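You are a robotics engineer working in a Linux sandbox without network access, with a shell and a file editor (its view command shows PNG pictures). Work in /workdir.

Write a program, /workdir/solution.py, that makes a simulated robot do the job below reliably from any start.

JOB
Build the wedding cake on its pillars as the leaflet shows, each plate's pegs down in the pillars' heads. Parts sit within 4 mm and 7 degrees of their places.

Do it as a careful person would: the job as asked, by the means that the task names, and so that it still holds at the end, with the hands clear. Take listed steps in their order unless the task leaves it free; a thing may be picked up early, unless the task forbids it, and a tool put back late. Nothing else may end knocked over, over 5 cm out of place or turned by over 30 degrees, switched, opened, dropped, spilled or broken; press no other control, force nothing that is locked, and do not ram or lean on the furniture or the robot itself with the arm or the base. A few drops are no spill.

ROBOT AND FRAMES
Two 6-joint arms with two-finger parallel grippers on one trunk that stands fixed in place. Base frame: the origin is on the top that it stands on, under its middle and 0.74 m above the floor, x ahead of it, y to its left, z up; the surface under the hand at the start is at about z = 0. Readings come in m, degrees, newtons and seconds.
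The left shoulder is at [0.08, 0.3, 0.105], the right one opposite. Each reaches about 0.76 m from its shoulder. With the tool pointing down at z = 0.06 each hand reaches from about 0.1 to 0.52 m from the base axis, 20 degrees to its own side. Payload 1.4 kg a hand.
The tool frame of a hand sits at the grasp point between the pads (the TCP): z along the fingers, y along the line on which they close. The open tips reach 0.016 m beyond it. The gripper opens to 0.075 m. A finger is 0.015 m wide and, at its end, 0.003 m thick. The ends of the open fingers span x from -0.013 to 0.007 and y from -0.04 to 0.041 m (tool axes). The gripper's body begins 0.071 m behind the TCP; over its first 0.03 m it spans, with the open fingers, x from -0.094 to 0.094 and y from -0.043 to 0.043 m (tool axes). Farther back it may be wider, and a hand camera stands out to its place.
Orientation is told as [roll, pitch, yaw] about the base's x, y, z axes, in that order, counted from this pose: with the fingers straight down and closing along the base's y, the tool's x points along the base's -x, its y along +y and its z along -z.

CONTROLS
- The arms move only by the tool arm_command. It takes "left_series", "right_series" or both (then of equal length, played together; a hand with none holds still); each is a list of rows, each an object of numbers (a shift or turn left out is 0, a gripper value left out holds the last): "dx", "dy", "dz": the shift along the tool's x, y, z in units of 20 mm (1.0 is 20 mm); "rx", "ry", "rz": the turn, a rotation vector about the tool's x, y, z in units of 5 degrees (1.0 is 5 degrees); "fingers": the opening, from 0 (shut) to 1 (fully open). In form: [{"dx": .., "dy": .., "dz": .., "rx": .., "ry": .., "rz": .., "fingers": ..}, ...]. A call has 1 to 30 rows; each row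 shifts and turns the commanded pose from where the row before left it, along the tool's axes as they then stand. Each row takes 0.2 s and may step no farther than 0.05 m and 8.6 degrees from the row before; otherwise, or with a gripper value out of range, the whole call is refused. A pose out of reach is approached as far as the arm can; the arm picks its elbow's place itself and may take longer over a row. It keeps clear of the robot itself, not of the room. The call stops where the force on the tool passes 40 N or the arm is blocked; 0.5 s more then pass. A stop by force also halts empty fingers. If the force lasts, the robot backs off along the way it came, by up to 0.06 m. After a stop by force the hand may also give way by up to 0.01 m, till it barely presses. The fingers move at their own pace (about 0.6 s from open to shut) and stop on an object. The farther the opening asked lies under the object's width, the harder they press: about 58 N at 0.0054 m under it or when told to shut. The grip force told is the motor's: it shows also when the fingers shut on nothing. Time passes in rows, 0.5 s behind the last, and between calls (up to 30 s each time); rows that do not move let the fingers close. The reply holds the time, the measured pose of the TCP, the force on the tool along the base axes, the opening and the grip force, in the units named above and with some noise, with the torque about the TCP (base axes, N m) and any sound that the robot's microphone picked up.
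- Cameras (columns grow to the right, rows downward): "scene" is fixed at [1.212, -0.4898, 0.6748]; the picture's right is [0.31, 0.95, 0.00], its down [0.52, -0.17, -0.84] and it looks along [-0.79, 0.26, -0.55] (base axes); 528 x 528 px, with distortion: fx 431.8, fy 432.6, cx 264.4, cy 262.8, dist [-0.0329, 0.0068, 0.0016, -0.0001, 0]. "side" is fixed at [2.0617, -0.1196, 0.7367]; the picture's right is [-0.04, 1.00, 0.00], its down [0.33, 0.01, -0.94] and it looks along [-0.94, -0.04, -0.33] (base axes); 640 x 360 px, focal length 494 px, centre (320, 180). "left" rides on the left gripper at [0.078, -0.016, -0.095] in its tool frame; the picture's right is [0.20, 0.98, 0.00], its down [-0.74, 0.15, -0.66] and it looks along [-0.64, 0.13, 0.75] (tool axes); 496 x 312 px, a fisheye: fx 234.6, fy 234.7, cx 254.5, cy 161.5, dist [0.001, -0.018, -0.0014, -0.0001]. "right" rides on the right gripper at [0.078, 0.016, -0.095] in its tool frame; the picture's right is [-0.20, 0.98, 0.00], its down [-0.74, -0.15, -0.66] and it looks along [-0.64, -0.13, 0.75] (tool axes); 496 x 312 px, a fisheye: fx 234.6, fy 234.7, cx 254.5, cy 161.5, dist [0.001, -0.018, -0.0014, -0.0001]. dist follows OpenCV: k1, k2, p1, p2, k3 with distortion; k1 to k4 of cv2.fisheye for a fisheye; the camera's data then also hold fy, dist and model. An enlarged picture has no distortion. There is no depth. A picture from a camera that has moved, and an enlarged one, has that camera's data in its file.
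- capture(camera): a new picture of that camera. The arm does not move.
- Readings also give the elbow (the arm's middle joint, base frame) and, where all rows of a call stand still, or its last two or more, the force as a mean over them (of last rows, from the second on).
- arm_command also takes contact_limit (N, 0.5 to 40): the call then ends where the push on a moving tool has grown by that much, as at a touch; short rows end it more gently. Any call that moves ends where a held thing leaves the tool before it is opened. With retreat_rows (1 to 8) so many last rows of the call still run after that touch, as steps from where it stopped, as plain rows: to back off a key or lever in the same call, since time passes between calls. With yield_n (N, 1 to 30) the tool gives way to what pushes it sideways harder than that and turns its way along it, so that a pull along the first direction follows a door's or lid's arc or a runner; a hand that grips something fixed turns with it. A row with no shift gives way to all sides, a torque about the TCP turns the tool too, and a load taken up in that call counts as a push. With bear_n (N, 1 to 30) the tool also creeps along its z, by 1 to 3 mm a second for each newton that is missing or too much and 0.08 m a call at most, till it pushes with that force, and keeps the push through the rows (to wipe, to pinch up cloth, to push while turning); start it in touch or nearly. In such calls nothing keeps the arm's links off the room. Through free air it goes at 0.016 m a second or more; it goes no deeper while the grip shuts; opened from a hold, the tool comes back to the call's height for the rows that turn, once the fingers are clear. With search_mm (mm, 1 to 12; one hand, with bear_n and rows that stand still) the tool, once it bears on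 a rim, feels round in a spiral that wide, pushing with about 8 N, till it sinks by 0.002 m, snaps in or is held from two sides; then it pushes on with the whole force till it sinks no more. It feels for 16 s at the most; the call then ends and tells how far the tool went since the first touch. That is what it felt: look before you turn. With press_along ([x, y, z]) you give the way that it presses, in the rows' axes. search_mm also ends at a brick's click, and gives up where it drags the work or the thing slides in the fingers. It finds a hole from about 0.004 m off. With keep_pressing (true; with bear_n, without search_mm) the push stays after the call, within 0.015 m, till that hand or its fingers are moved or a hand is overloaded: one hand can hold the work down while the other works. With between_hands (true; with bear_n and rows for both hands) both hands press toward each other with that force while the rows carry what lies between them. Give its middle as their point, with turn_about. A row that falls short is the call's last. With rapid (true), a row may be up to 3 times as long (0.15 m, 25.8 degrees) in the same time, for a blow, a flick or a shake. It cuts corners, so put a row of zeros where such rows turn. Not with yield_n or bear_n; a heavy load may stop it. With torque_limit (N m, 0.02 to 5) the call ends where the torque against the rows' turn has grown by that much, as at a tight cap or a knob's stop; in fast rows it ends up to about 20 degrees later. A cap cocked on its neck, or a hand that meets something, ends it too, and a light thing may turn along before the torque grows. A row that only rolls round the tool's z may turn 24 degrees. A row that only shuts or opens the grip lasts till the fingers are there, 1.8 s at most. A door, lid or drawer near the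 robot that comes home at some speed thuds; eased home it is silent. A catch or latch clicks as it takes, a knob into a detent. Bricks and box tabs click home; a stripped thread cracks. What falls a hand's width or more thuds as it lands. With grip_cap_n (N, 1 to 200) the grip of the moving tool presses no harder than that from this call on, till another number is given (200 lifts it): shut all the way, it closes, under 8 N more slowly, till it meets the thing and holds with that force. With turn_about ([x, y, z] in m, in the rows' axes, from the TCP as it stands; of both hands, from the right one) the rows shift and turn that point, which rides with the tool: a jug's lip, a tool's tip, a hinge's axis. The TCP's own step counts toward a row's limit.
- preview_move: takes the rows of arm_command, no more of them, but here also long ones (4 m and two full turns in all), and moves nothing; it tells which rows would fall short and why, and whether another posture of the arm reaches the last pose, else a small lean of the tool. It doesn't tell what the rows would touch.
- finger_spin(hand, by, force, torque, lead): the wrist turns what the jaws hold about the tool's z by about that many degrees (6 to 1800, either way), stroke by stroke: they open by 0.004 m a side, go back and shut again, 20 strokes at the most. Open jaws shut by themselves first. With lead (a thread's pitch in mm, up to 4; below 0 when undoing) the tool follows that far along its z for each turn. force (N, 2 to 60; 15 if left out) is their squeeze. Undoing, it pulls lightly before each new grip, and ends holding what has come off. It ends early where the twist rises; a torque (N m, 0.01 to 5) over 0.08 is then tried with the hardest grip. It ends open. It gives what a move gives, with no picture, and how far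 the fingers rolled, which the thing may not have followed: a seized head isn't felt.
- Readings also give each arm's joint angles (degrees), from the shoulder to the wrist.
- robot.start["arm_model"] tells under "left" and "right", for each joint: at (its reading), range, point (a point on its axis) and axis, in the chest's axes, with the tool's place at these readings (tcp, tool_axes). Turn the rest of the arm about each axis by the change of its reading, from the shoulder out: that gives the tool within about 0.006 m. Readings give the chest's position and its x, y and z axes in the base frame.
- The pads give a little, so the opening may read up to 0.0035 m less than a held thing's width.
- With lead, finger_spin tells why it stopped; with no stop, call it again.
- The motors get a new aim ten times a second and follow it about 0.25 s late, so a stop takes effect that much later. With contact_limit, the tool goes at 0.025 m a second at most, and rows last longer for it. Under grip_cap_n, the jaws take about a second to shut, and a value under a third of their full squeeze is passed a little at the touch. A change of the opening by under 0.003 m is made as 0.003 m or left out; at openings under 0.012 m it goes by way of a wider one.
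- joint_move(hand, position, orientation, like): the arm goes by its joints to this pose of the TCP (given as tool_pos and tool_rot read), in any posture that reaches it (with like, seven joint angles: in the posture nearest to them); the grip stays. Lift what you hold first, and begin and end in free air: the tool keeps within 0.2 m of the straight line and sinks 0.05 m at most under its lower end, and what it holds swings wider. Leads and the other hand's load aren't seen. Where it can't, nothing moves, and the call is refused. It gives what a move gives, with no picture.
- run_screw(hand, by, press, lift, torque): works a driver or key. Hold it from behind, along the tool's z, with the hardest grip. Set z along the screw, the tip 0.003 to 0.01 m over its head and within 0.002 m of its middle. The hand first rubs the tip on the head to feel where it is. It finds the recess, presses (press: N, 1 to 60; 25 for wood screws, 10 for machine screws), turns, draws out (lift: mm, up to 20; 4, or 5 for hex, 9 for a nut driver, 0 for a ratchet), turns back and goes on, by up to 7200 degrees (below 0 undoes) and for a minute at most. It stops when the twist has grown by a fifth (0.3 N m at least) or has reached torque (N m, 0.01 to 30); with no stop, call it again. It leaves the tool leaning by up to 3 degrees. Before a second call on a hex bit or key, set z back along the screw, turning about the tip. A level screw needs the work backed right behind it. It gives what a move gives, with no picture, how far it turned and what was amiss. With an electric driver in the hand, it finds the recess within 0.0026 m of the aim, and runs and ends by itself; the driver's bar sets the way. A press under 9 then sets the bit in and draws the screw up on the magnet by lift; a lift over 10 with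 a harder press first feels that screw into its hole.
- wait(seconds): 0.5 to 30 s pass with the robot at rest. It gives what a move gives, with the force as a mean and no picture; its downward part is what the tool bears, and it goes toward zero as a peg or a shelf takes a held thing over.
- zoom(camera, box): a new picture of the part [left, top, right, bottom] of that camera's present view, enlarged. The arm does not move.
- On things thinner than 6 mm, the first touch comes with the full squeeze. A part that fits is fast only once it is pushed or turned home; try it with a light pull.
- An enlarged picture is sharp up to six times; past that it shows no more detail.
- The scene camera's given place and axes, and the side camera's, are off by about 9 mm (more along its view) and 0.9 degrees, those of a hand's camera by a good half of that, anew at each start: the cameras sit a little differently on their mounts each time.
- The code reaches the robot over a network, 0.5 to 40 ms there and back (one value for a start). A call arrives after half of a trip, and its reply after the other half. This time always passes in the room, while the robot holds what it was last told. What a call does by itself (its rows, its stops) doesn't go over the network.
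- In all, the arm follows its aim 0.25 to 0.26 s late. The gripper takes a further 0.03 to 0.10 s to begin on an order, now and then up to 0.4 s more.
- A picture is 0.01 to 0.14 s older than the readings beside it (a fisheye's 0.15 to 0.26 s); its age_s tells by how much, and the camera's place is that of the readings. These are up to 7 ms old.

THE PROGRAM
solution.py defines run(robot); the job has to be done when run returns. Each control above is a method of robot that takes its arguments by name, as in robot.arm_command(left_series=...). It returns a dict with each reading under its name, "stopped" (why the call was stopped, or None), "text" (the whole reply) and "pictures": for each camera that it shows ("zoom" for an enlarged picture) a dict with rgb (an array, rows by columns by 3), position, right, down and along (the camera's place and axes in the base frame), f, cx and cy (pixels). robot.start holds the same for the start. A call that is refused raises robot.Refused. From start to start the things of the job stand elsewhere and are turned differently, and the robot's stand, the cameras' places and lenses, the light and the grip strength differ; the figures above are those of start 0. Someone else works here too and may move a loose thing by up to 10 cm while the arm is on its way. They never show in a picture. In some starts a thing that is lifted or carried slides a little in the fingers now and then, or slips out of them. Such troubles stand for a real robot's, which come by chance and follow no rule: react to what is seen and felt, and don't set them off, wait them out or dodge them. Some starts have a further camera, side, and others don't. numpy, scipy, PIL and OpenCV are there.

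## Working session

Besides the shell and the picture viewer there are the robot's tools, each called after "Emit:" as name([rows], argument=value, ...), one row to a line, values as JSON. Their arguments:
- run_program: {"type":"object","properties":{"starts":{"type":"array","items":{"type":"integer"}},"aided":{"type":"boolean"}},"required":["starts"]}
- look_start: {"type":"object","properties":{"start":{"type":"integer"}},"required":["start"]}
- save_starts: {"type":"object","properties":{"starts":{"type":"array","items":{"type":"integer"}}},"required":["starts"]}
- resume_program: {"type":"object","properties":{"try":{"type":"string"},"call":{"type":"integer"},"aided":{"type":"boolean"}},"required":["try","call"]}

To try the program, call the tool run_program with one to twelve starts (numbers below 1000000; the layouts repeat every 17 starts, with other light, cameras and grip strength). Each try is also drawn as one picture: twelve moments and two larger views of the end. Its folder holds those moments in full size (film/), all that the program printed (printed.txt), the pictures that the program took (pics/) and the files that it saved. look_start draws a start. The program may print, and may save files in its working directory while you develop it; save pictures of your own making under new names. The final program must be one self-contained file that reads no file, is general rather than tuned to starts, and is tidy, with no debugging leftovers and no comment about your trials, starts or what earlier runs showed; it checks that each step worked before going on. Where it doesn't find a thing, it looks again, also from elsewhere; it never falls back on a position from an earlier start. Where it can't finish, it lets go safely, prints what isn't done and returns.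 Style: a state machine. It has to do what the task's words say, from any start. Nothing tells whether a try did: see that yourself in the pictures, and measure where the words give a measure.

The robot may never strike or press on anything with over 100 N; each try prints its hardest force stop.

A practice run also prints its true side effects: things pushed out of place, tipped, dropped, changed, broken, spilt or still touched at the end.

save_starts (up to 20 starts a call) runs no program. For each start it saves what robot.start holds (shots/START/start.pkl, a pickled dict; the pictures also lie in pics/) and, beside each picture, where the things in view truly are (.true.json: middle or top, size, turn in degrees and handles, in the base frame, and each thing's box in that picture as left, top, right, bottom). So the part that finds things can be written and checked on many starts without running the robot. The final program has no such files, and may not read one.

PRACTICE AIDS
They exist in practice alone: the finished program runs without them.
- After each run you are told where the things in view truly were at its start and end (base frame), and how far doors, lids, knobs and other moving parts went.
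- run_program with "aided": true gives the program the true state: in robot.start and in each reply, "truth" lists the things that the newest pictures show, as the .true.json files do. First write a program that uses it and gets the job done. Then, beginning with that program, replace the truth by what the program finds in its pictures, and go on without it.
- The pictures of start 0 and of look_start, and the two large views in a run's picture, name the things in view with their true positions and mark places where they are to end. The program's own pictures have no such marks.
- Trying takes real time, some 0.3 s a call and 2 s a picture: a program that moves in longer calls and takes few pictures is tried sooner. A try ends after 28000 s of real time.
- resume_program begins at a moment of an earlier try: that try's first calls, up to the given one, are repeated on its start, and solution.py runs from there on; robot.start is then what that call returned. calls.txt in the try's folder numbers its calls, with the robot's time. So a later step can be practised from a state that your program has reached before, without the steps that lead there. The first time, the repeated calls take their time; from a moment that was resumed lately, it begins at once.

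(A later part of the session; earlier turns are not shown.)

View /tmp/m.png

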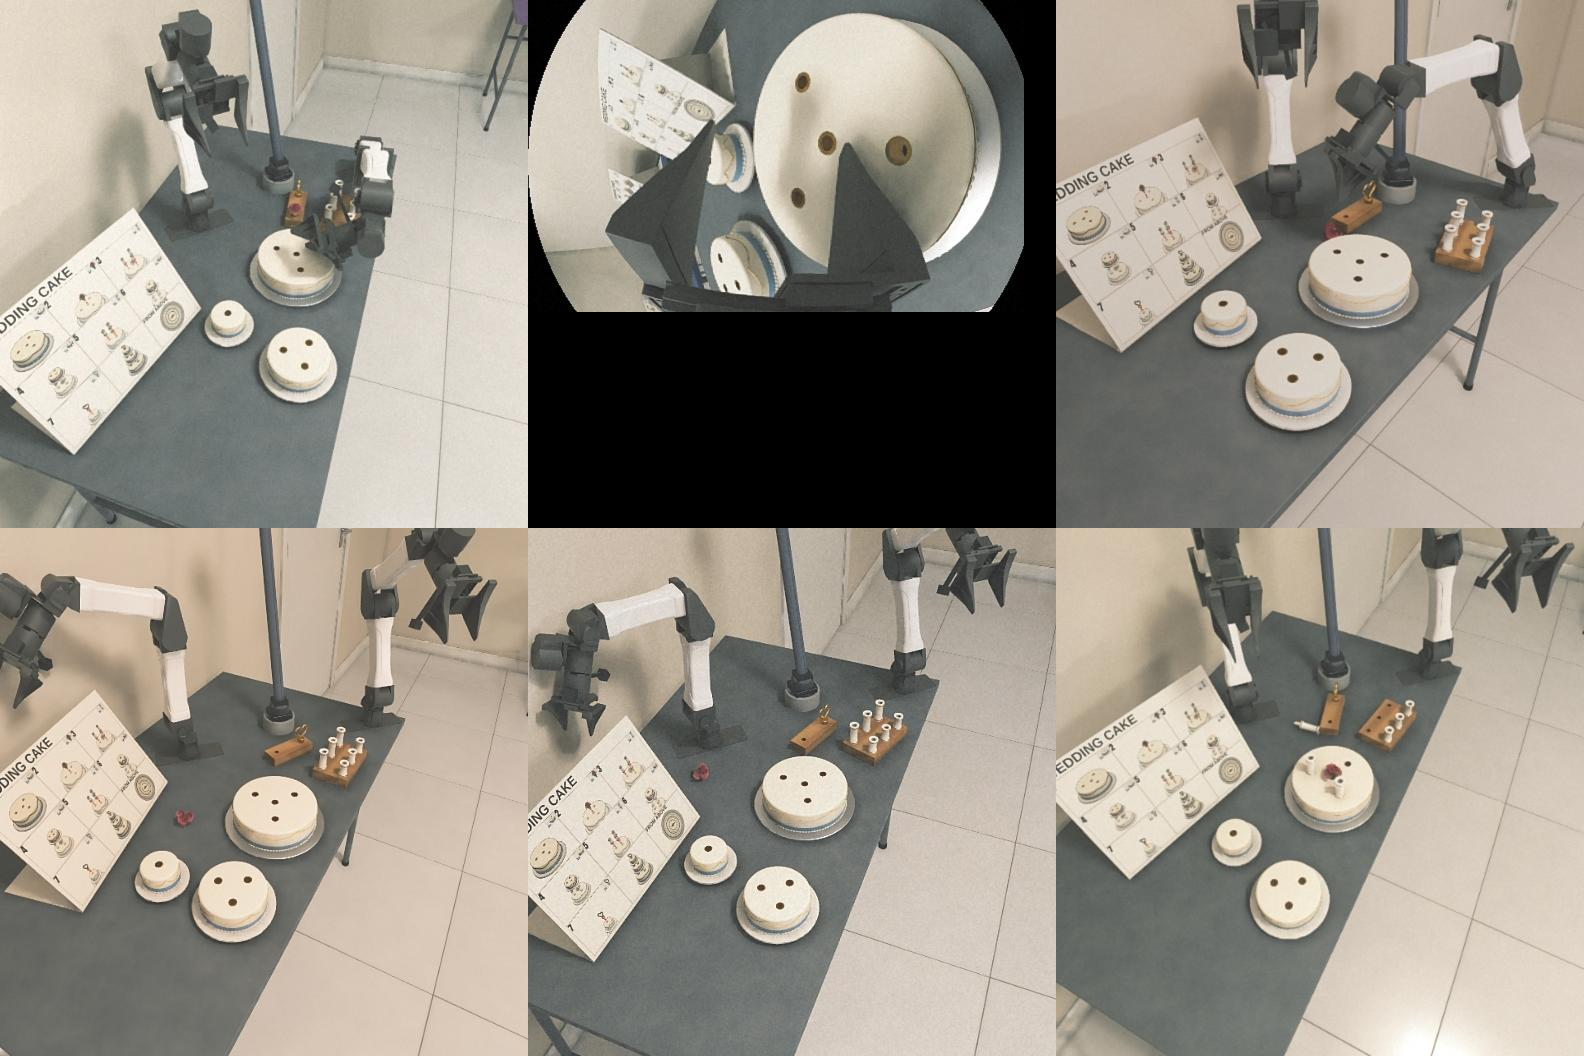

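```bash
cd /workdir; f(){ grep -v -E "^(left|right|chest|time|stops|stopped|right joints|left joints)" runs/018_start$1/log.txt | grep -v "^ *play"; }; f 35 | grep -B12 -A16 -m1 "cannot be reached with" | cut -c1-200; echo; f 39 | grep -B6 -m1 "no place to hand" | cut -c1-220; f 39 | grep -A14 -m1 "== set_down" | cut -c1-200;  f 39 | grep -A3 "== hand_over 4" | tail -8 | cut -c1-200
```

```text
    pegs [(np.float64(0.97), 72), (np.float64(0.22), 72)]
== hand_over 8 t 771.3 cpu 159
    route right 1 [-11.  -0. 136. -42.  25. -94.]
   127_hand_over_top_tier_right s=0.84 n=288 sh=0.95 [ 549.1 -252.9  210.6] yaw -150.7 lean 2.15 d [ 1.6 -0.4 -0.4] [-0.02  0.36 -0.19] TRUE [ 3. -9. -0.] yaw -151.0 tilt 2 inhand [44.8 15.  43.3]
    pegs [(np.float64(0.85), 72), (np.float64(0.25), 72)]
    route left 1 [-30.  49.  65. -33. 160.  87.]
   128_hand_over_top_tier_left s=0.88 n=308 sh=0.98 [ 549.6 -253.4  208.6] yaw -150.5 lean 2.86 d [ 0.4 -0.5 -1.9] [-0.17  0.72  0.19] TRUE [  4. -10.  -2.] yaw -151.0 tilt 3 
    pegs [(np.float64(0.93), 72), (np.float64(0.26), 72)]
   129_hand_over_top_tier_left s=0.78 n=285 sh=0.93 [ 549.3 -254.2  208.2] yaw -150.5 lean 3.00 d [-0.3 -0.7 -0.4] [0.14 0.13 0.02] TRUE [  4. -10.  -3.] yaw -151.0 tilt 3 
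    pegs [(np.float64(0.86), 71), (np.float64(0.19), 63)]
    route right 2 [  0. -20.  70.  65.  90.   0.]
== seat 8 t 808.1 cpu 164
!! TROUBLE seat the top tier's seat cannot be reached with this grip
== recover 8 t 808.1 cpu 164
== survey 8 t 809.4 cpu 164
== choose 8 t 809.4 cpu 165
== seat 8 t 809.4 cpu 165
!! TROUBLE seat the top tier's seat cannot be reached with this grip
== recover 8 t 809.4 cpu 165
== survey 8 t 811.5 cpu 165
== choose 8 t 811.5 cpu 166
== set_down 8 t 811.5 cpu 166
    route left 1 [-40.  61.  39.  18. 124. 113.]
   ## truth moved top cake tier (array([ 0.595, -0.249,  0.049]), -134.0) -> [ 0.594 -0.248  0.043] -134.0 tilt 27 t 829.8
   ## truth moved top cake tier (array([ 0.594, -0.248,  0.043]), -134.0) -> [ 0.59  -0.245  0.035] -131.0 tilt 16 t 831.2
   ## truth moved top cake tier (array([ 0.59 , -0.245,  0.035]), -131.0) -> [ 0.596 -0.25   0.031] -134.0 tilt 0 t 832.7
== survey 8 t 836.0 cpu 172
    route left 1 [  0. -20.  70.  65.  90.   0.]
== choose 8 t 841.0 cpu 173

    route right 1 [ 23.  56.  51.  33. 146. -42.]
   072_pinch_middle_tier_right s=0.87 n=283 sh=0.73 [ 652.4 -331.1    0.9] yaw 143.2 lean 0.17 d [-3.4  2.7  0.9] [-0.05  0.16  0.11] TRUE [-3. -7.  0.] yaw 142.0 tilt 0 
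   073_pinch_middle_tier_right s=0.91 n=234 sh=0.86 [ 652.4 -331.9    0.6] yaw 142.3 lean 0.26 d [ 0.  -0.8 -0.3] [ 0.04  0.1  -0.94] TRUE [-2. -8.  0.] yaw 142.0 tilt 0 
   ## truth moved middle cake tier (array([ 0.655, -0.324,  0.034]), 142.0) -> [ 0.659 -0.328  0.04 ] 142.0 tilt 9 t 403.6
   074_pinch_middle_tier_right s=0.80 n=320 sh=0.89 [ 658.6 -332.9  125.2] yaw 146.0 lean 1.49 d [4.3 0.3 1.5] [ 0.57 -0.56  3.47] TRUE [-2. -7.  1.] yaw 146.0 tilt 2 inhand [51.9 15.8 69.1]
== hand_over 4 t 409.9 cpu 104
!! TROUBLE hand_over there is no place to hand the middle tier over
== set_down 4 t 444.5 cpu 133
    route right 1 [ 19.  54.  47.  34. 139. -50.]
   ## truth moved middle cake tier (array([ 0.672, -0.337,  0.06 ]), 151.0) -> [ 0.665 -0.338  0.053] 149.0 tilt 23 t 463.1
   ## truth moved middle cake tier (array([ 0.665, -0.338,  0.053]), 149.0) -> [ 0.666 -0.336  0.034] 145.0 tilt 1 t 466.6
== survey 4 t 470.2 cpu 140
    route right 1 [  0. -20.  70.  65.  90.   0.]
== choose 4 t 473.9 cpu 140
== seek 4 t 473.9 cpu 140
   087_seek_middle_tier_scene s=0.12 n=408 sh=1.00 [ 385.6 -224.9  112.7] yaw 145.6 lean 1.92  TRUE [-279.  110.  112.] yaw 146.0 tilt 0 
   088_seek_middle_tier_scene s=0.93 n=404 sh=1.00 [ 665.5 -346.2    0.3] yaw 26.9 lean 0.07  TRUE [  0. -10.  -0.] yaw 146.0 tilt 0 
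== survey 4 t 473.9 cpu 145
== choose 4 t 473.9 cpu 146
== clear_way 4 t 473.9 cpu 146
    PLAN PINCH 5.3 slope 30.0 head -32.0 up -0.9 (np.float64(0.0), np.float64(0.13))
== pinch 4 t 473.9 cpu 148
!! TROUBLE hand_over there is no place to hand the middle tier over
== recover 4 t 435.2 cpu 133
== survey 4 t 444.5 cpu 133
--
== hand_over 4 t 517.9 cpu 150
    route right 2 [  9.  17. 117. -45.  23. -89.]
   092_hand_over_middle_tier_right s=0.76 n=312 sh=0.87 [600.3 -51.7 195. ] yaw -105.2 lean 6.21 d [ 0.9  1.4 -0.5] [-0.12  0.2  -0.02] TRUE [ -2. -11.   2.] yaw -106.0 tilt 7 inhand [55.7 16.  69.8]
    route left 1 [ -3.  42.  82. -33. 165. -94.]
```

```bash
cd /workdir; for s in 36 37 38 39 41 42 43 44 45; do echo "-- $s"; grep -h -E "INJECT|HUNT|hunt merit|PICK .*True|== (set_down|retake)" runs/018_start$s/log.txt | sed -e 's/^ *//' | cut -c1-130 | paste -sd' ' | sed -e 's/ \([0-9]*_HUNT\)/\n\1/g' -e 's/ INJECT/\nINJECT/g' | cut -c1-230 | head -7; done
```

```text
-- 36
INJECT drop at [ 259.3 -174.6  124.1] yaw -64.8 lean 0.38
042_HUNT_right [ 0.259 -0.175  0.017] [([0.186, -0.192, 0.016], -76.0, 64)] hunt merit 0.18 [318.2 -76.5  29.8] yaw -60.6 lean 68.69
047_HUNT_right [ 0.259 -0.175  0.017] [([0.186, -0.192, 0.016], -76.0, 64)] hunt merit 0.0 [342.4 -92.3  71.7] yaw -150.0 lean 68.00
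052_HUNT_left [ 0.259 -0.175  0.017] [([0.186, -0.192, 0.016], -76.0, 64)] hunt merit 0.05 [323.8 -64.6  24.2] yaw -148.1 lean 66.71
057_HUNT_left [ 0.259 -0.175  0.017] [([0.186, -0.192, 0.016], -76.0, 64)] hunt merit 0.22 [ 344.3 -189.3   80.3] yaw 136.0 lean 60.43
062_HUNT_scene [ 0.259 -0.175  0.   ] [([0.186, -0.192, 0.016], -76.0, 64)] hunt merit 0.32 [ 195.6 -207.1    9.7] yaw 34.7 lean 66.74
067_HUNT_scene [ 0.059 -0.175  0.   ] [([0.186, -0.192, 0.016], -76.0, 64)] hunt merit 0.33 [ 86.5 -89.5  41.2] yaw 135.3 lean 68.40
-- 37
INJECT drop at [169.  101.4 104.1] yaw 71.9 lean 0.33
051_HUNT_right [0.169 0.101 0.04 ] [] hunt merit 0.89 [167.9 102.1  33.6] yaw 142.1 lean 0.50 PICK right -26.9 hold (0.048, 0) spin 290.0 tilt 30.0 loose True
INJECT drop at [379.5  -8.1 257. ] yaw 42.0 lean 17.86
103_HUNT_right [ 0.377 -0.01   0.007] [([0.32, 0.002, 0.012], 122.0, 92)] hunt merit 0.9 [325.9   1.5  14.9] yaw -59.4 lean 90.85 PICK left -14.5 hold (0.035, 0.008) spin 270.0 tilt 65.0 loose True
-- 38
INJECT drop at [355.4   8.  273.2] yaw 47.6 lean 22.50
055_HUNT_right [0.351 0.004 0.007] [([0.172, -0.145, 0.012], 137.0, 91)] hunt merit 0.16 [298.4  35.4  46.8] yaw -41.5 lean 89.04
060_HUNT_right [0.351 0.004 0.007] [([0.172, -0.145, 0.012], 137.0, 91)] hunt merit 0.32 [312.9 -93.2  14.9] yaw 134.2 lean 93.51
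065_HUNT_left [0.351 0.004 0.007] [([0.172, -0.145, 0.012], 137.0, 91)] hunt merit 0.22 [321.   58.3  42.2] yaw -52.5 lean 97.34
070_HUNT_left [0.351 0.004 0.007] [([0.172, -0.145, 0.012], 137.0, 91)] hunt merit 0.22 [326.3  38.3  45.3] yaw -139.4 lean 96.87
075_HUNT_scene [0.351 0.004 0.   ] [([0.172, -0.145, 0.012], 137.0, 91)] hunt merit 0.19 [292.6  19.4  44.5] yaw 120.9 lean 88.59
080_HUNT_scene [0.151 0.004 0.   ] [([0.172, -0.145, 0.012], 137.0, 91)] hunt merit 0.18 [101.7 -38.3  44.2] yaw 149.3 lean 89.61
-- 39
== set_down 4 t 444.5 cpu 133
INJECT drop at [ 396.7 -227.7  244.5] yaw 13.4 lean 0.09
116_HUNT_right [ 0.397 -0.227  0.189] [] hunt merit 0.81 [ 395.  -228.9  182.9] yaw 133.2 lean 0.32 PICK right -26.9 hold (0.032, 0) spin 240.0 tilt 40.0 loose True
INJECT drop at [131.8 -43.6 103.1] yaw 89.7 lean 2.49
159_HUNT_right [ 0.133 -0.042  0.04 ] [] hunt merit 0.58 [131.4 -42.   28.5] yaw -85.7 lean 4.51 PICK right -21.2 hold (0.036000000000000004, 0) spin 0.0 tilt 55.0 loose True
-- 41
== set_down 8 t 722.0 cpu 160 == set_down 9 t 896.8 cpu 188
137_HUNT_right [ 0.424 -0.403  0.01 ] [([0.434, -0.451, 0.009], 61.0, 102)] hunt merit 0.63 [ 405.  -420.3   11. ] yaw 60.6 lean 101.09 == set_down 9 t 993.0 cpu 238
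-- 42
== set_down 3 t 348.6 cpu 95
071_HUNT_right [ 0.278 -0.371  0.01 ] [([0.35, -0.349, 0.012], -126.0, 91)] hunt merit 0.17 [ 346.7 -335.5   12.3] yaw 143.7 lean 83.95
076_HUNT_right [ 0.278 -0.371  0.01 ] [([0.35, -0.349, 0.012], -126.0, 91)] hunt merit 0.81 [ 321.4 -329.    16.1] yaw 54.3 lean 91.65 PICK right -15.1 hold (0.051000000000000004, 0.008) spin 270.0 tilt 90.0 loose True
INJECT miss
-- 43
INJECT drop at [ 412.3 -125.1  134.5] yaw -48.2 lean 0.05
037_HUNT_right [ 0.413 -0.126  0.082] [([0.407, -0.125, 0.091], -15.0, 14)] hunt merit 0.15 [ 412.2 -124.8   72.9] yaw 131.7 lean 5.83
043_HUNT_right [ 0.413 -0.126  0.082] [([0.407, -0.125, 0.091], -15.0, 14)] hunt merit 0.96 [ 408.1 -123.9   80.9] yaw 131.3 lean 13.71 PICK right -26.9 hold (0.031, 0) spin 260.0 tilt 30.0 loose True
INJECT drop at [ 421.7 -118.8  337.3] yaw 3.0 lean 1.23
147_HUNT_right [ 0.422 -0.119  0.28 ] [([0.211, -0.087, 0.009], 159.0, 102)] hunt merit 0.23 [ 407.8 -194.5  143.1] yaw -97.0 lean 101.24
153_HUNT_right [ 0.422 -0.119  0.28 ] [([0.211, -0.087, 0.009], 159.0, 102)] hunt merit 0.38 [355.2 -55.4  79.8] yaw -42.2 lean 76.71
159_HUNT_left [ 0.422 -0.119  0.28 ] [([0.211, -0.087, 0.009], 159.0, 102)] hunt merit 0.22 [403.  -41.3 145.5] yaw 7.9 lean 100.05
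-- 44
INJECT drop at [ 193.7 -101.7   99.6] yaw 60.5 lean 0.78
042_HUNT_right [ 0.194 -0.102  0.039] [] hunt merit 0.32 [ 200.6 -100.7   32.7] yaw 120.5 lean 12.33
048_HUNT_right [ 0.194 -0.102  0.039] [] hunt merit 0.45 [241.    3.7  46.4] yaw 6.5 lean 70.04
054_HUNT_left [ 0.194 -0.102  0.039] [] hunt merit 0.32 [ 198.5 -103.    33.7] yaw 120.8 lean 0.47
060_HUNT_left [ 0.194 -0.102  0.039] [] hunt merit 0.9 [ 193.9 -100.7   30.8] yaw 120.9 lean 0.91 PICK right -26.9 hold (0.031, 0) spin 300.0 tilt 30.0 loose True PICK right -26.9 hold (0.031, 0) spin 290.0 tilt 40.0 loose True
071_HUNT_right [ 0.205 -0.106  0.038] [] hunt merit 0.2 [203.5 -96.8  33.2] yaw 121.4 lean 13.14
077_HUNT_right [ 0.205 -0.106  0.038] [] hunt merit 0.35 [199.4 -98.1  33.2] yaw 120.9 lean 3.14
-- 45
== set_down 0 t 179.7 cpu 67
042_HUNT_right [ 0.34  -0.346  0.009] [([0.333, -0.353, 0.016], -131.0, 64)] hunt merit 0.0 [ 452.7 -451.5    9.8] yaw -135.0 lean 68.00
047_HUNT_right [ 0.34  -0.346  0.009] [([0.333, -0.353, 0.016], -131.0, 64)] hunt merit 0.0 [ 456.7 -215.6   10.6] yaw -91.1 lean 67.93
052_HUNT_left [ 0.34  -0.346  0.009] [([0.333, -0.353, 0.016], -131.0, 64)] hunt merit 0.0 [ 293.8 -432.1   16.4] yaw 180.0 lean 68.00
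057_HUNT_left [ 0.34  -0.346  0.009] [([0.333, -0.353, 0.016], -131.0, 64)] hunt merit 0.43 [ 313.4 -342.5    9.5] yaw -105.1 lean 69.46
062_HUNT_scene [ 0.34  -0.346  0.   ] [([0.333, -0.353, 0.016], -131.0, 64)] hunt merit 0.15 [ 360.6 -235.8   20.1] yaw 105.0 lean 69.24
067_HUNT_scene [ 0.14  -0.346  0.   ] [([0.333, -0.353, 0.016], -131.0, 64)] hunt merit 0.45 [ 205.8 -419.8   41.8] yaw 57.9 lean 72.09
```

```bash
cd /workdir; wc -l src/*.py; cat src/a_geom.py src/b_kin.py src/c_shapes.py
```

```text
   123 src/a_geom.py
   165 src/b_kin.py
   105 src/c_shapes.py
   196 src/c_things.py
   150 src/d_vision.py
   214 src/e_arm.py
    45 src/f_eyes.py
   229 src/g_world.py
   130 src/h_pilot.py
   201 src/i_plans.py
   485 src/j_job.py
  2043 total
"""Builds the tiered wedding cake that the leaflet shows.

Things are located by matching the edges of their shapes in enlarged pictures, and the readings of
both arms are calibrated on the bottom tier. Small parts are set into their sockets under the hand's
camera. A tier is pinched by the rim of its plate and handed to the other arm, which can hold it
level over the pillars. Poses are 4x4 matrices; lengths are in metres and angles in radians.
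"""
import contextlib
import enum
import itertools
from collections import namedtuple

import cv2
import numpy as np
from scipy.ndimage import gaussian_filter1d
from scipy.optimize import least_squares
from scipy.sparse.csgraph import dijkstra
from scipy.spatial import ConvexHull
from scipy.spatial.distance import cdist
from scipy.spatial.transform import Rotation

MM = 0.001
DEG = np.pi / 180
X, Y, Z = np.eye(3)


class Trouble(Exception):
    """A step did not go as planned and may be tried again."""


# ---------------------------------------------------------------- poses

def rot(vector):
    return Rotation.from_rotvec(np.reshape(vector, (-1, 3))).as_matrix().reshape(np.shape(vector) + (3,))


def frame(position=(0, 0, 0), rotation=np.eye(3)):
    position, rotation = np.asarray(position, float), np.asarray(rotation, float)
    pose = np.zeros(np.broadcast_shapes(position.shape[:-1], rotation.shape[:-2]) + (4, 4))
    pose[..., :3, :3], pose[..., :3, 3], pose[..., 3, 3] = rotation, position, 1
    return pose


def turn(axis, angle):
    return frame(rotation=rot(np.multiply.outer(angle, axis)))


def twist(vector):
    return frame(vector[..., 3:], rot(vector[..., :3]))


def untwist(pose):
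    return np.concatenate([Rotation.from_matrix(pose[..., :3, :3]).as_rotvec(), pose[..., :3, 3]], -1)


def inv(pose):
    return np.linalg.inv(pose)


def apply(pose, points):
    return points @ np.swapaxes(pose[..., :3, :3], -1, -2) + pose[..., None, :3, 3]


def origin(pose):
    return pose[..., :3, 3]


def yaw_of(pose):
    return np.arctan2(pose[..., 1, 0], pose[..., 0, 0])


def lean_of(pose):
    return np.arccos(np.clip(pose[2, 2], -1, 1))


def standing(position, yaw=0.0):
    return frame(position) @ turn(Z, yaw)


def pointing(azimuth, tilt, roll=0.0):
    """Tool orientation with the fingers `tilt` off straight down, towards `azimuth`."""
    return turn(Z, azimuth) @ turn(Y, np.pi - tilt) @ turn(Z, roll)


def raised(pose, height):
    return frame(np.multiply.outer(height, Z)) @ pose


def heading_of(tool):
    return unit(tool[..., :3, 2] * [1, 1, 0])


def backed(tool, by):
    """The tool's pose drawn back level along the fingers' heading."""
    return frame(-np.asarray(by)[..., None] * heading_of(tool)) @ tool


def apart(pose, other):
    """The distance and the angle between two poses."""
    step = untwist(inv(pose) @ other)
    return norm(step[3:]), norm(step[:3])


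def wrap(angle, period=2 * np.pi):
    return (angle + period / 2) % period - period / 2


def radial(angles):
    return np.stack([np.cos(angles), np.sin(angles), np.zeros_like(angles)], -1)


def norm(vectors):
    return np.sqrt((vectors * vectors).sum(-1))


def unit(vectors):
    return vectors / (norm(vectors)[..., None] + 1e-12)


def grid(*axes):
    """All combinations of the values, one array for each axis."""
    return np.array(list(itertools.product(*axes)), float).T


# ---------------------------------------------------------------- solids

class Solid(namedtuple("Solid", "pose half round")):
    """A box, or a cylinder along z, about the origin of its pose."""

    def moved(self, pose):
        return self._replace(pose=pose @ self.pose)

    def grown(self, by):
        return self._replace(half=self.half + by)

    def local(self, points):
        return (points - origin(self.pose)) @ self.pose[:3, :3]

    def distance(self, points):
        local = self.local(points)
        beyond = np.abs(local) - self.half
        side = norm(local[..., :2]) - self.half[0] if self.round else outside(beyond[..., 0], beyond[..., 1])
        return outside(side, beyond[..., 2])

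    def hides(self, points, eye):
        start = self.local(points)
        ray = self.local(eye) - start + 1e-9
        near, far = np.sort([(-self.half - start) / ray, (self.half - start) / ray], 0)
        if self.round:
            a, b = (ray[:, :2] ** 2).sum(1), (start[:, :2] * ray[:, :2]).sum(1)
            root = np.sqrt(np.maximum(b * b - a * ((start[:, :2] ** 2).sum(1) - self.half[0] ** 2), 0))
            near[:, 0], far[:, 0] = (-b - root) / a, (-b + root) / a
        return np.maximum(near.max(1), 0) < np.minimum(far.min(1), 1)

    def rims(self):
        """Points round both ends."""
        ring = radial(np.arange(16) * np.pi / 8)
        ring = ring if self.round else ring / np.abs(ring).max(1, keepdims=True)
        return apply(self.pose, np.r_[ring - Z, ring + Z] * self.half)


def post(radius, low, high, at=0 * Z):
    return Solid(frame(at + (low + high) / 2 * Z), np.array([radius, radius, (high - low) / 2]), True)


def slab(corner, opposite):
    return Solid(frame(np.add(corner, opposite) / 2), np.abs(np.subtract(corner, opposite)) / 2, False)


def outside(a, b):
    return np.hypot(np.maximum(a, 0), np.maximum(b, 0)) + np.minimum(np.maximum(a, b), 0)


class Balls(namedtuple("Balls", "centres radii")):
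    def distance(self, points):
        return (cdist(points.reshape(-1, 3), self.centres) - self.radii).min(1).reshape(points.shape[:-1])

    def hides(self, points, eye):
        ray = unit(points - eye)
        along = np.minimum(ray @ (self.centres - eye).T, norm(points - eye)[:, None])
        return (norm(eye + along[..., None] * ray[:, None] - self.centres) < self.radii).any(1)


def clearance(points, radii, solids):
    """The least gap between each set of spheres and the solids."""
    return np.min([(solid.distance(points) - radii).min(-1) for solid in solids], 0)


# ---------------------------------------------------------------- the arms' geometry

FINGER = np.array([  # along the tool's z: the far edge in x and the thickness; the near edge is straight
    [16, -6, 3], [8, -12, 4.5], [-2, -20, 6], [-12, -28, 8], [-21, -35, 12], [-30, -42, 16], [-45, -60, 22],
    [-58, -95, 24], [-71, -95, 24]]) * MM
FINGER_EDGE = 7 * MM
FULL_OPENING = 75 * MM
RAIL = slab(np.array([-95, -43, -92]) * MM, np.array([7, 43, -71]) * MM)


def finger_points(opening):
    return np.array([[x, side * (opening / 2 + y), z] for side in (-1, 1) for z, far, thick in FINGER
                     for x in np.linspace(far, FINGER_EDGE, 2 + int(-far / 0.03)) for y in (0, thick)])


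def finger_solids(opening):
    return [slab([far, side * opening / 2, front], [FINGER_EDGE, side * (opening / 2 + thick), back])
            for side in (-1, 1) for front, (back, far, thick) in zip(FINGER[:, 0], FINGER[1:])]


class Kinematics:
    """Closed-form kinematics of an arm: a turret, three pitch joints, wrist yaw and roll."""

    ELBOW_BACK = -55 * DEG      # the wall is behind the robot

    def __init__(self, model, chest):
        joints = [0, 1, 3, 4, 5, 6]
        point, axis = np.array(model["point"])[joints] + chest, np.array(model["axis"])[joints]
        self.handed = np.sign(axis[0, 2])
        signs = np.r_[self.handed, np.ones(5)]
        at = np.radians(model["at"])[joints] * signs
        self.limits = np.sort(np.radians(model["range"])[joints] * signs[:, None], 1)
        self.limits[1, 0] = self.ELBOW_BACK
        self.foot = point[0] * [1, 1, 0]
        self.turret = post(62 * MM, 0, 190 * MM, self.foot)
        wrist = point[5] + axis[5] * ((point[4] - point[5]) @ axis[5])
        chain = np.array([point[1], point[2], point[3], wrist]) - self.foot
        plane = np.c_[chain @ radial(at[0]), chain[:, 2]]
        links = np.diff(plane, axis=0)
        self.shoulder, self.lengths = plane[0], norm(links)
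        self.bends = np.arctan2(*links.T) - np.cumsum(at[1:4])
        self.hand = np.array(model["tool_axes"]) @ (np.array(model["tcp"]) + chest - wrist)
        rail = [[x, y, z, 0] for x in np.linspace(-95, 7, 6) for y in (-43, 0, 43) for z in (-71, -92)]
        motor = [[-44, 0, z, 31] for z in (-105, -130, -155, -180)] + [[-85, 0, -102, 18]]
        camera = [[86, 18, -106, 22]] + [[x, x / 6, -122, 7] for x in (0, 20, 40, 60)]
        self.hand_spheres = np.array(rail + motor + camera) * [1, self.handed, 1, 1] * MM

    def joints(self, q):
        """Shoulder, elbow, forearm's end and wrist centre, and the frame that the hand rolls in."""
        q = np.asarray(q)
        pitch = np.cumsum(q[..., 1:4], -1)
        links = self.lengths[:, None] * np.stack([np.sin(pitch + self.bends), np.cos(pitch + self.bends)], -1)
        plane = self.shoulder + np.concatenate([0 * links[..., :1, :], np.cumsum(links, -2)], -2)
        points = self.foot + plane[..., :1] * radial(q[..., :1]) + plane[..., 1:] * Z
        wrist = standing(points[..., 3, :], q[..., 0]) @ turn(Y, pitch[..., 2]) @ turn(X, q[..., 4] - np.pi / 2)
        return points, wrist

    def forward(self, q):
        return self.joints(q)[1] @ turn(Z, np.asarray(q)[..., 5]) @ frame(self.hand)

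    def inverse(self, pose):
        """Joint angles for the poses; NaN where the arm is too short."""
        wrist = origin(pose @ frame(-self.hand)) - self.foot
        turret = np.arctan2(wrist[..., 1], wrist[..., 0])
        m = turn(Z, -turret) @ pose
        pitch = np.arctan2(m[..., 0, 2], m[..., 2, 2]) % (2 * np.pi)
        upper, fore, last = self.lengths
        out = norm(wrist[..., :2]) - self.shoulder[0] - last * np.sin(pitch + self.bends[2])
        up = wrist[..., 2] - self.shoulder[1] - last * np.cos(pitch + self.bends[2])
        with np.errstate(invalid="ignore"):
            fold = np.arccos((out ** 2 + up ** 2 - upper ** 2 - fore ** 2) / (2 * upper * fore))
        lift = np.arctan2(out, up) - np.arctan2(fore * np.sin(fold), upper + fore * np.cos(fold))
        q2 = lift - self.bends[0]
        q3 = lift + fold - self.bends[1] - q2
        return np.stack([turret, q2, q3, wrap(pitch - q2 - q3), np.arccos(np.clip(m[..., 1, 2], -1, 1)),
                         np.arctan2(m[..., 1, 0], m[..., 1, 1])], -1)

    def slack(self, q):
        """The angle left to the nearest joint limit; below zero where the pose is out of reach."""
        return np.nan_to_num(np.minimum(q - self.limits[:, 0], self.limits[:, 1] - q).min(-1), nan=-1)

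    def gravity(self, q):
        """Torques of the arm's own weight at its joints (N m), from rough masses."""
        points, wrist = self.joints(q)
        masses = [(1, 1.4, points[..., :2, :].mean(-2)), (2, 1.0, points[..., 1:3, :].mean(-2)),
                  (3, 0.8, points[..., 3, :]), (5, 0.9, points[..., 3, :] + 0.06 * wrist[..., :3, 2])]
        pivots = [self.foot] + [points[..., k, :] for k in (0, 1, 2, 3, 3)]
        axes = [Z] + [radial(q[..., 0] + np.pi / 2)] * 3 + [wrist[..., :3, 0], wrist[..., :3, 2]]
        return np.stack([sum((axes[j] * np.cross(at - pivots[j], -9.81 * mass * Z)).sum(-1)
                             for last, mass, at in masses if j <= last) for j in range(6)], -1)

    def spheres(self, q):
        """Centres and radii for the links and for the hand without its fingers."""
        points, wrist = self.joints(q)
        shares = np.linspace(0.8, 1, 2)[:, None], np.linspace(0.2, 1, 6)[:, None]
        links = [points[..., None, k, :] * (1 - share) + points[..., None, k + 1, :] * share
                 for k, share in enumerate(shares)]
        motor = apply(wrist, np.array([[-0.065, 0, 0], [-0.065, 0, -0.035]]))
        hand = apply(self.forward(q), self.hand_spheres[:, :3])
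        return np.concatenate([*links, motor, hand], -2), np.r_[[0.04] * 10, self.hand_spheres[:, 3]]


# ---------------------------------------------------------------- edges of shapes

ANY = np.zeros(3)                    # the colour change across an edge, going outwards
LIGHTER = np.ones(3) / 3
WARMER = np.array([1.0, 0.0, -1.0])
REDDER = np.array([1.0, -1.0, 0.0])
BLUER = np.array([0.0, 0.0, 1.0])

Edges = namedtuple("Edges", "points tangents normals colours")


class Sketch:
    """Collects samples of the edges that a shape shows to an eye, in the shape's own frame."""

    def __init__(self, eye):
        self.eye, self.rows = eye, [np.zeros((0, 4, 3))]

    def add(self, points, tangents, normals, colour, keep=True):
        row = np.stack(np.broadcast_arrays(points, tangents, normals, colour), 1)
        self.rows.append(row[np.broadcast_to(keep, len(row))])

    def facing(self, points, normals):
        return (unit(self.eye - points) * normals).sum(-1)

    def line(self, start, end, normal, count, colour=ANY):
        share = (np.arange(count)[:, None] + 0.5) / count
        self.add(start + share * (end - start), unit(end - start), normal, colour)

    def circle(self, centre, radius, count, colour, on_wall=False):
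        """A colour border on a level face, or one that runs round an upright wall."""
        out = radial(np.arange(count) * 2 * np.pi / count)
        points = centre + radius * out
        face, across = (out, Z) if on_wall else (Z, out)
        self.add(points, np.cross(Z, out), across, colour, self.facing(points, face) > 0.12)

    def rim(self, centre, radius, fillet, side, count, colour=ANY):
        """The silhouette of a cylinder's rounded upper (side 1) or lower (side -1) rim."""
        out = radial(np.arange(count) * 2 * np.pi / count)
        core = centre + (radius - fillet) * out - side * fillet * Z
        ahead, up = ((self.eye - core) * out).sum(1), side * (self.eye - core)[:, 2]
        slope = np.arctan2(up, ahead) - np.sign(up) * np.arccos(np.minimum(fillet / np.hypot(ahead, up), 1))
        normals = out * np.cos(slope)[:, None] + side * Z * np.sin(slope)[:, None]
        self.add(core + fillet * normals, np.cross(Z, out), normals, colour, (slope >= 0) & (slope <= np.pi / 2))

    def flanks(self, foot, height, radius, count, colour=ANY, foot_radius=None):
        """The two silhouette lines of an upright cylinder, or of a cone with another radius at its foot."""
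        away, foot_radius = self.eye - foot, radius if foot_radius is None else foot_radius
        share = (foot_radius + (radius - foot_radius) * away[2] / height) / norm(away[:2])
        if abs(share) < 0.9:
            for side in (-1, 1):
                out = radial(np.arctan2(away[1], away[0]) + side * np.arccos(share))
                self.line(foot + foot_radius * out, foot + radius * out + height * Z, out, count, colour)

    def wire(self, path, radius, colour=ANY, keep=True):
        """Both silhouettes of a round wire."""
        points, tangents = (path[1:] + path[:-1]) / 2, unit(np.diff(path, axis=0))
        across = np.cross(tangents, unit(self.eye - points))
        for normals in (unit(across), -unit(across)):
            self.add(points + radius * normals, tangents, normals, colour, keep & (norm(across) > 0.4))

    def dome(self, centre, radius, count):
        """The silhouette of a ball's lower half."""
        sight = unit(centre - self.eye)
        side = unit(np.cross(Z, sight))
        normals = radial((np.arange(count) + 0.5) * np.pi / count)[:, :2] @ [side, np.cross(side, sight)]
        self.add(centre + radius * normals, np.cross(sight, normals), normals, ANY)

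    def box(self, solid, spacing, colour, creases=False):
        """The silhouette of a box, and if wanted the edges between the faces that it shows."""
        axes, middle = solid.pose[:3, :3].T * solid.half[:, None], origin(solid.pose)
        for i, a, b in itertools.product(range(3), (-1, 1), (-1, 1)):
            along, one, other = axes[i], a * axes[i - 1], b * axes[i - 2]
            at = middle + one + other
            less, more = sorted([self.facing(at, unit(one)), self.facing(at, unit(other))])
            if less < 0 < more or creases and less > 0.15:
                self.line(at - along, at + along, unit(one) + unit(other), int(2 * norm(along) / spacing),
                          colour if less < 0 else ANY)

    def edges(self, solids=()):
        rows = np.concatenate(self.rows)
        for solid in solids:
            rows = rows[~solid.hides(rows[:, 0], self.eye)]
        return Edges(*rows.swapaxes(0, 1))


def joined(*edges):
    return Edges(*map(np.concatenate, zip(*edges)))


def finger_edges(opening):
    """The outline of the fingers' ends as the hand's camera sees it, in the tool's frame."""
    def shape(eye):
        sketch = Sketch(eye)
        for side in (-1, 1):
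            strokes = [((7, 3.2, 14), (7, 6.7, -6), Y, 16), ((7, 8.7, -14), (7, 17.5, -35), Y, 16),
                       ((6.9, 1, 16), (6.9, 2, 16), Z, 3)]
            if opening / 2 - side * eye[1] > 8 * MM:
                strokes += [((4, 0.15, 16), (-4, 0.15, 16), -Y, 6), ((-7.4, 0.15, 13), (-25.5, 0.15, -10), -Y, 16)]
            for start, end, normal, count in strokes:
                ends = (np.array([start, end]) * MM + opening / 2 * Y) * [1, side, 1]
                sketch.line(*ends, normal * [1, side, 1], count, LIGHTER)
        return sketch.edges()
    return shape
```

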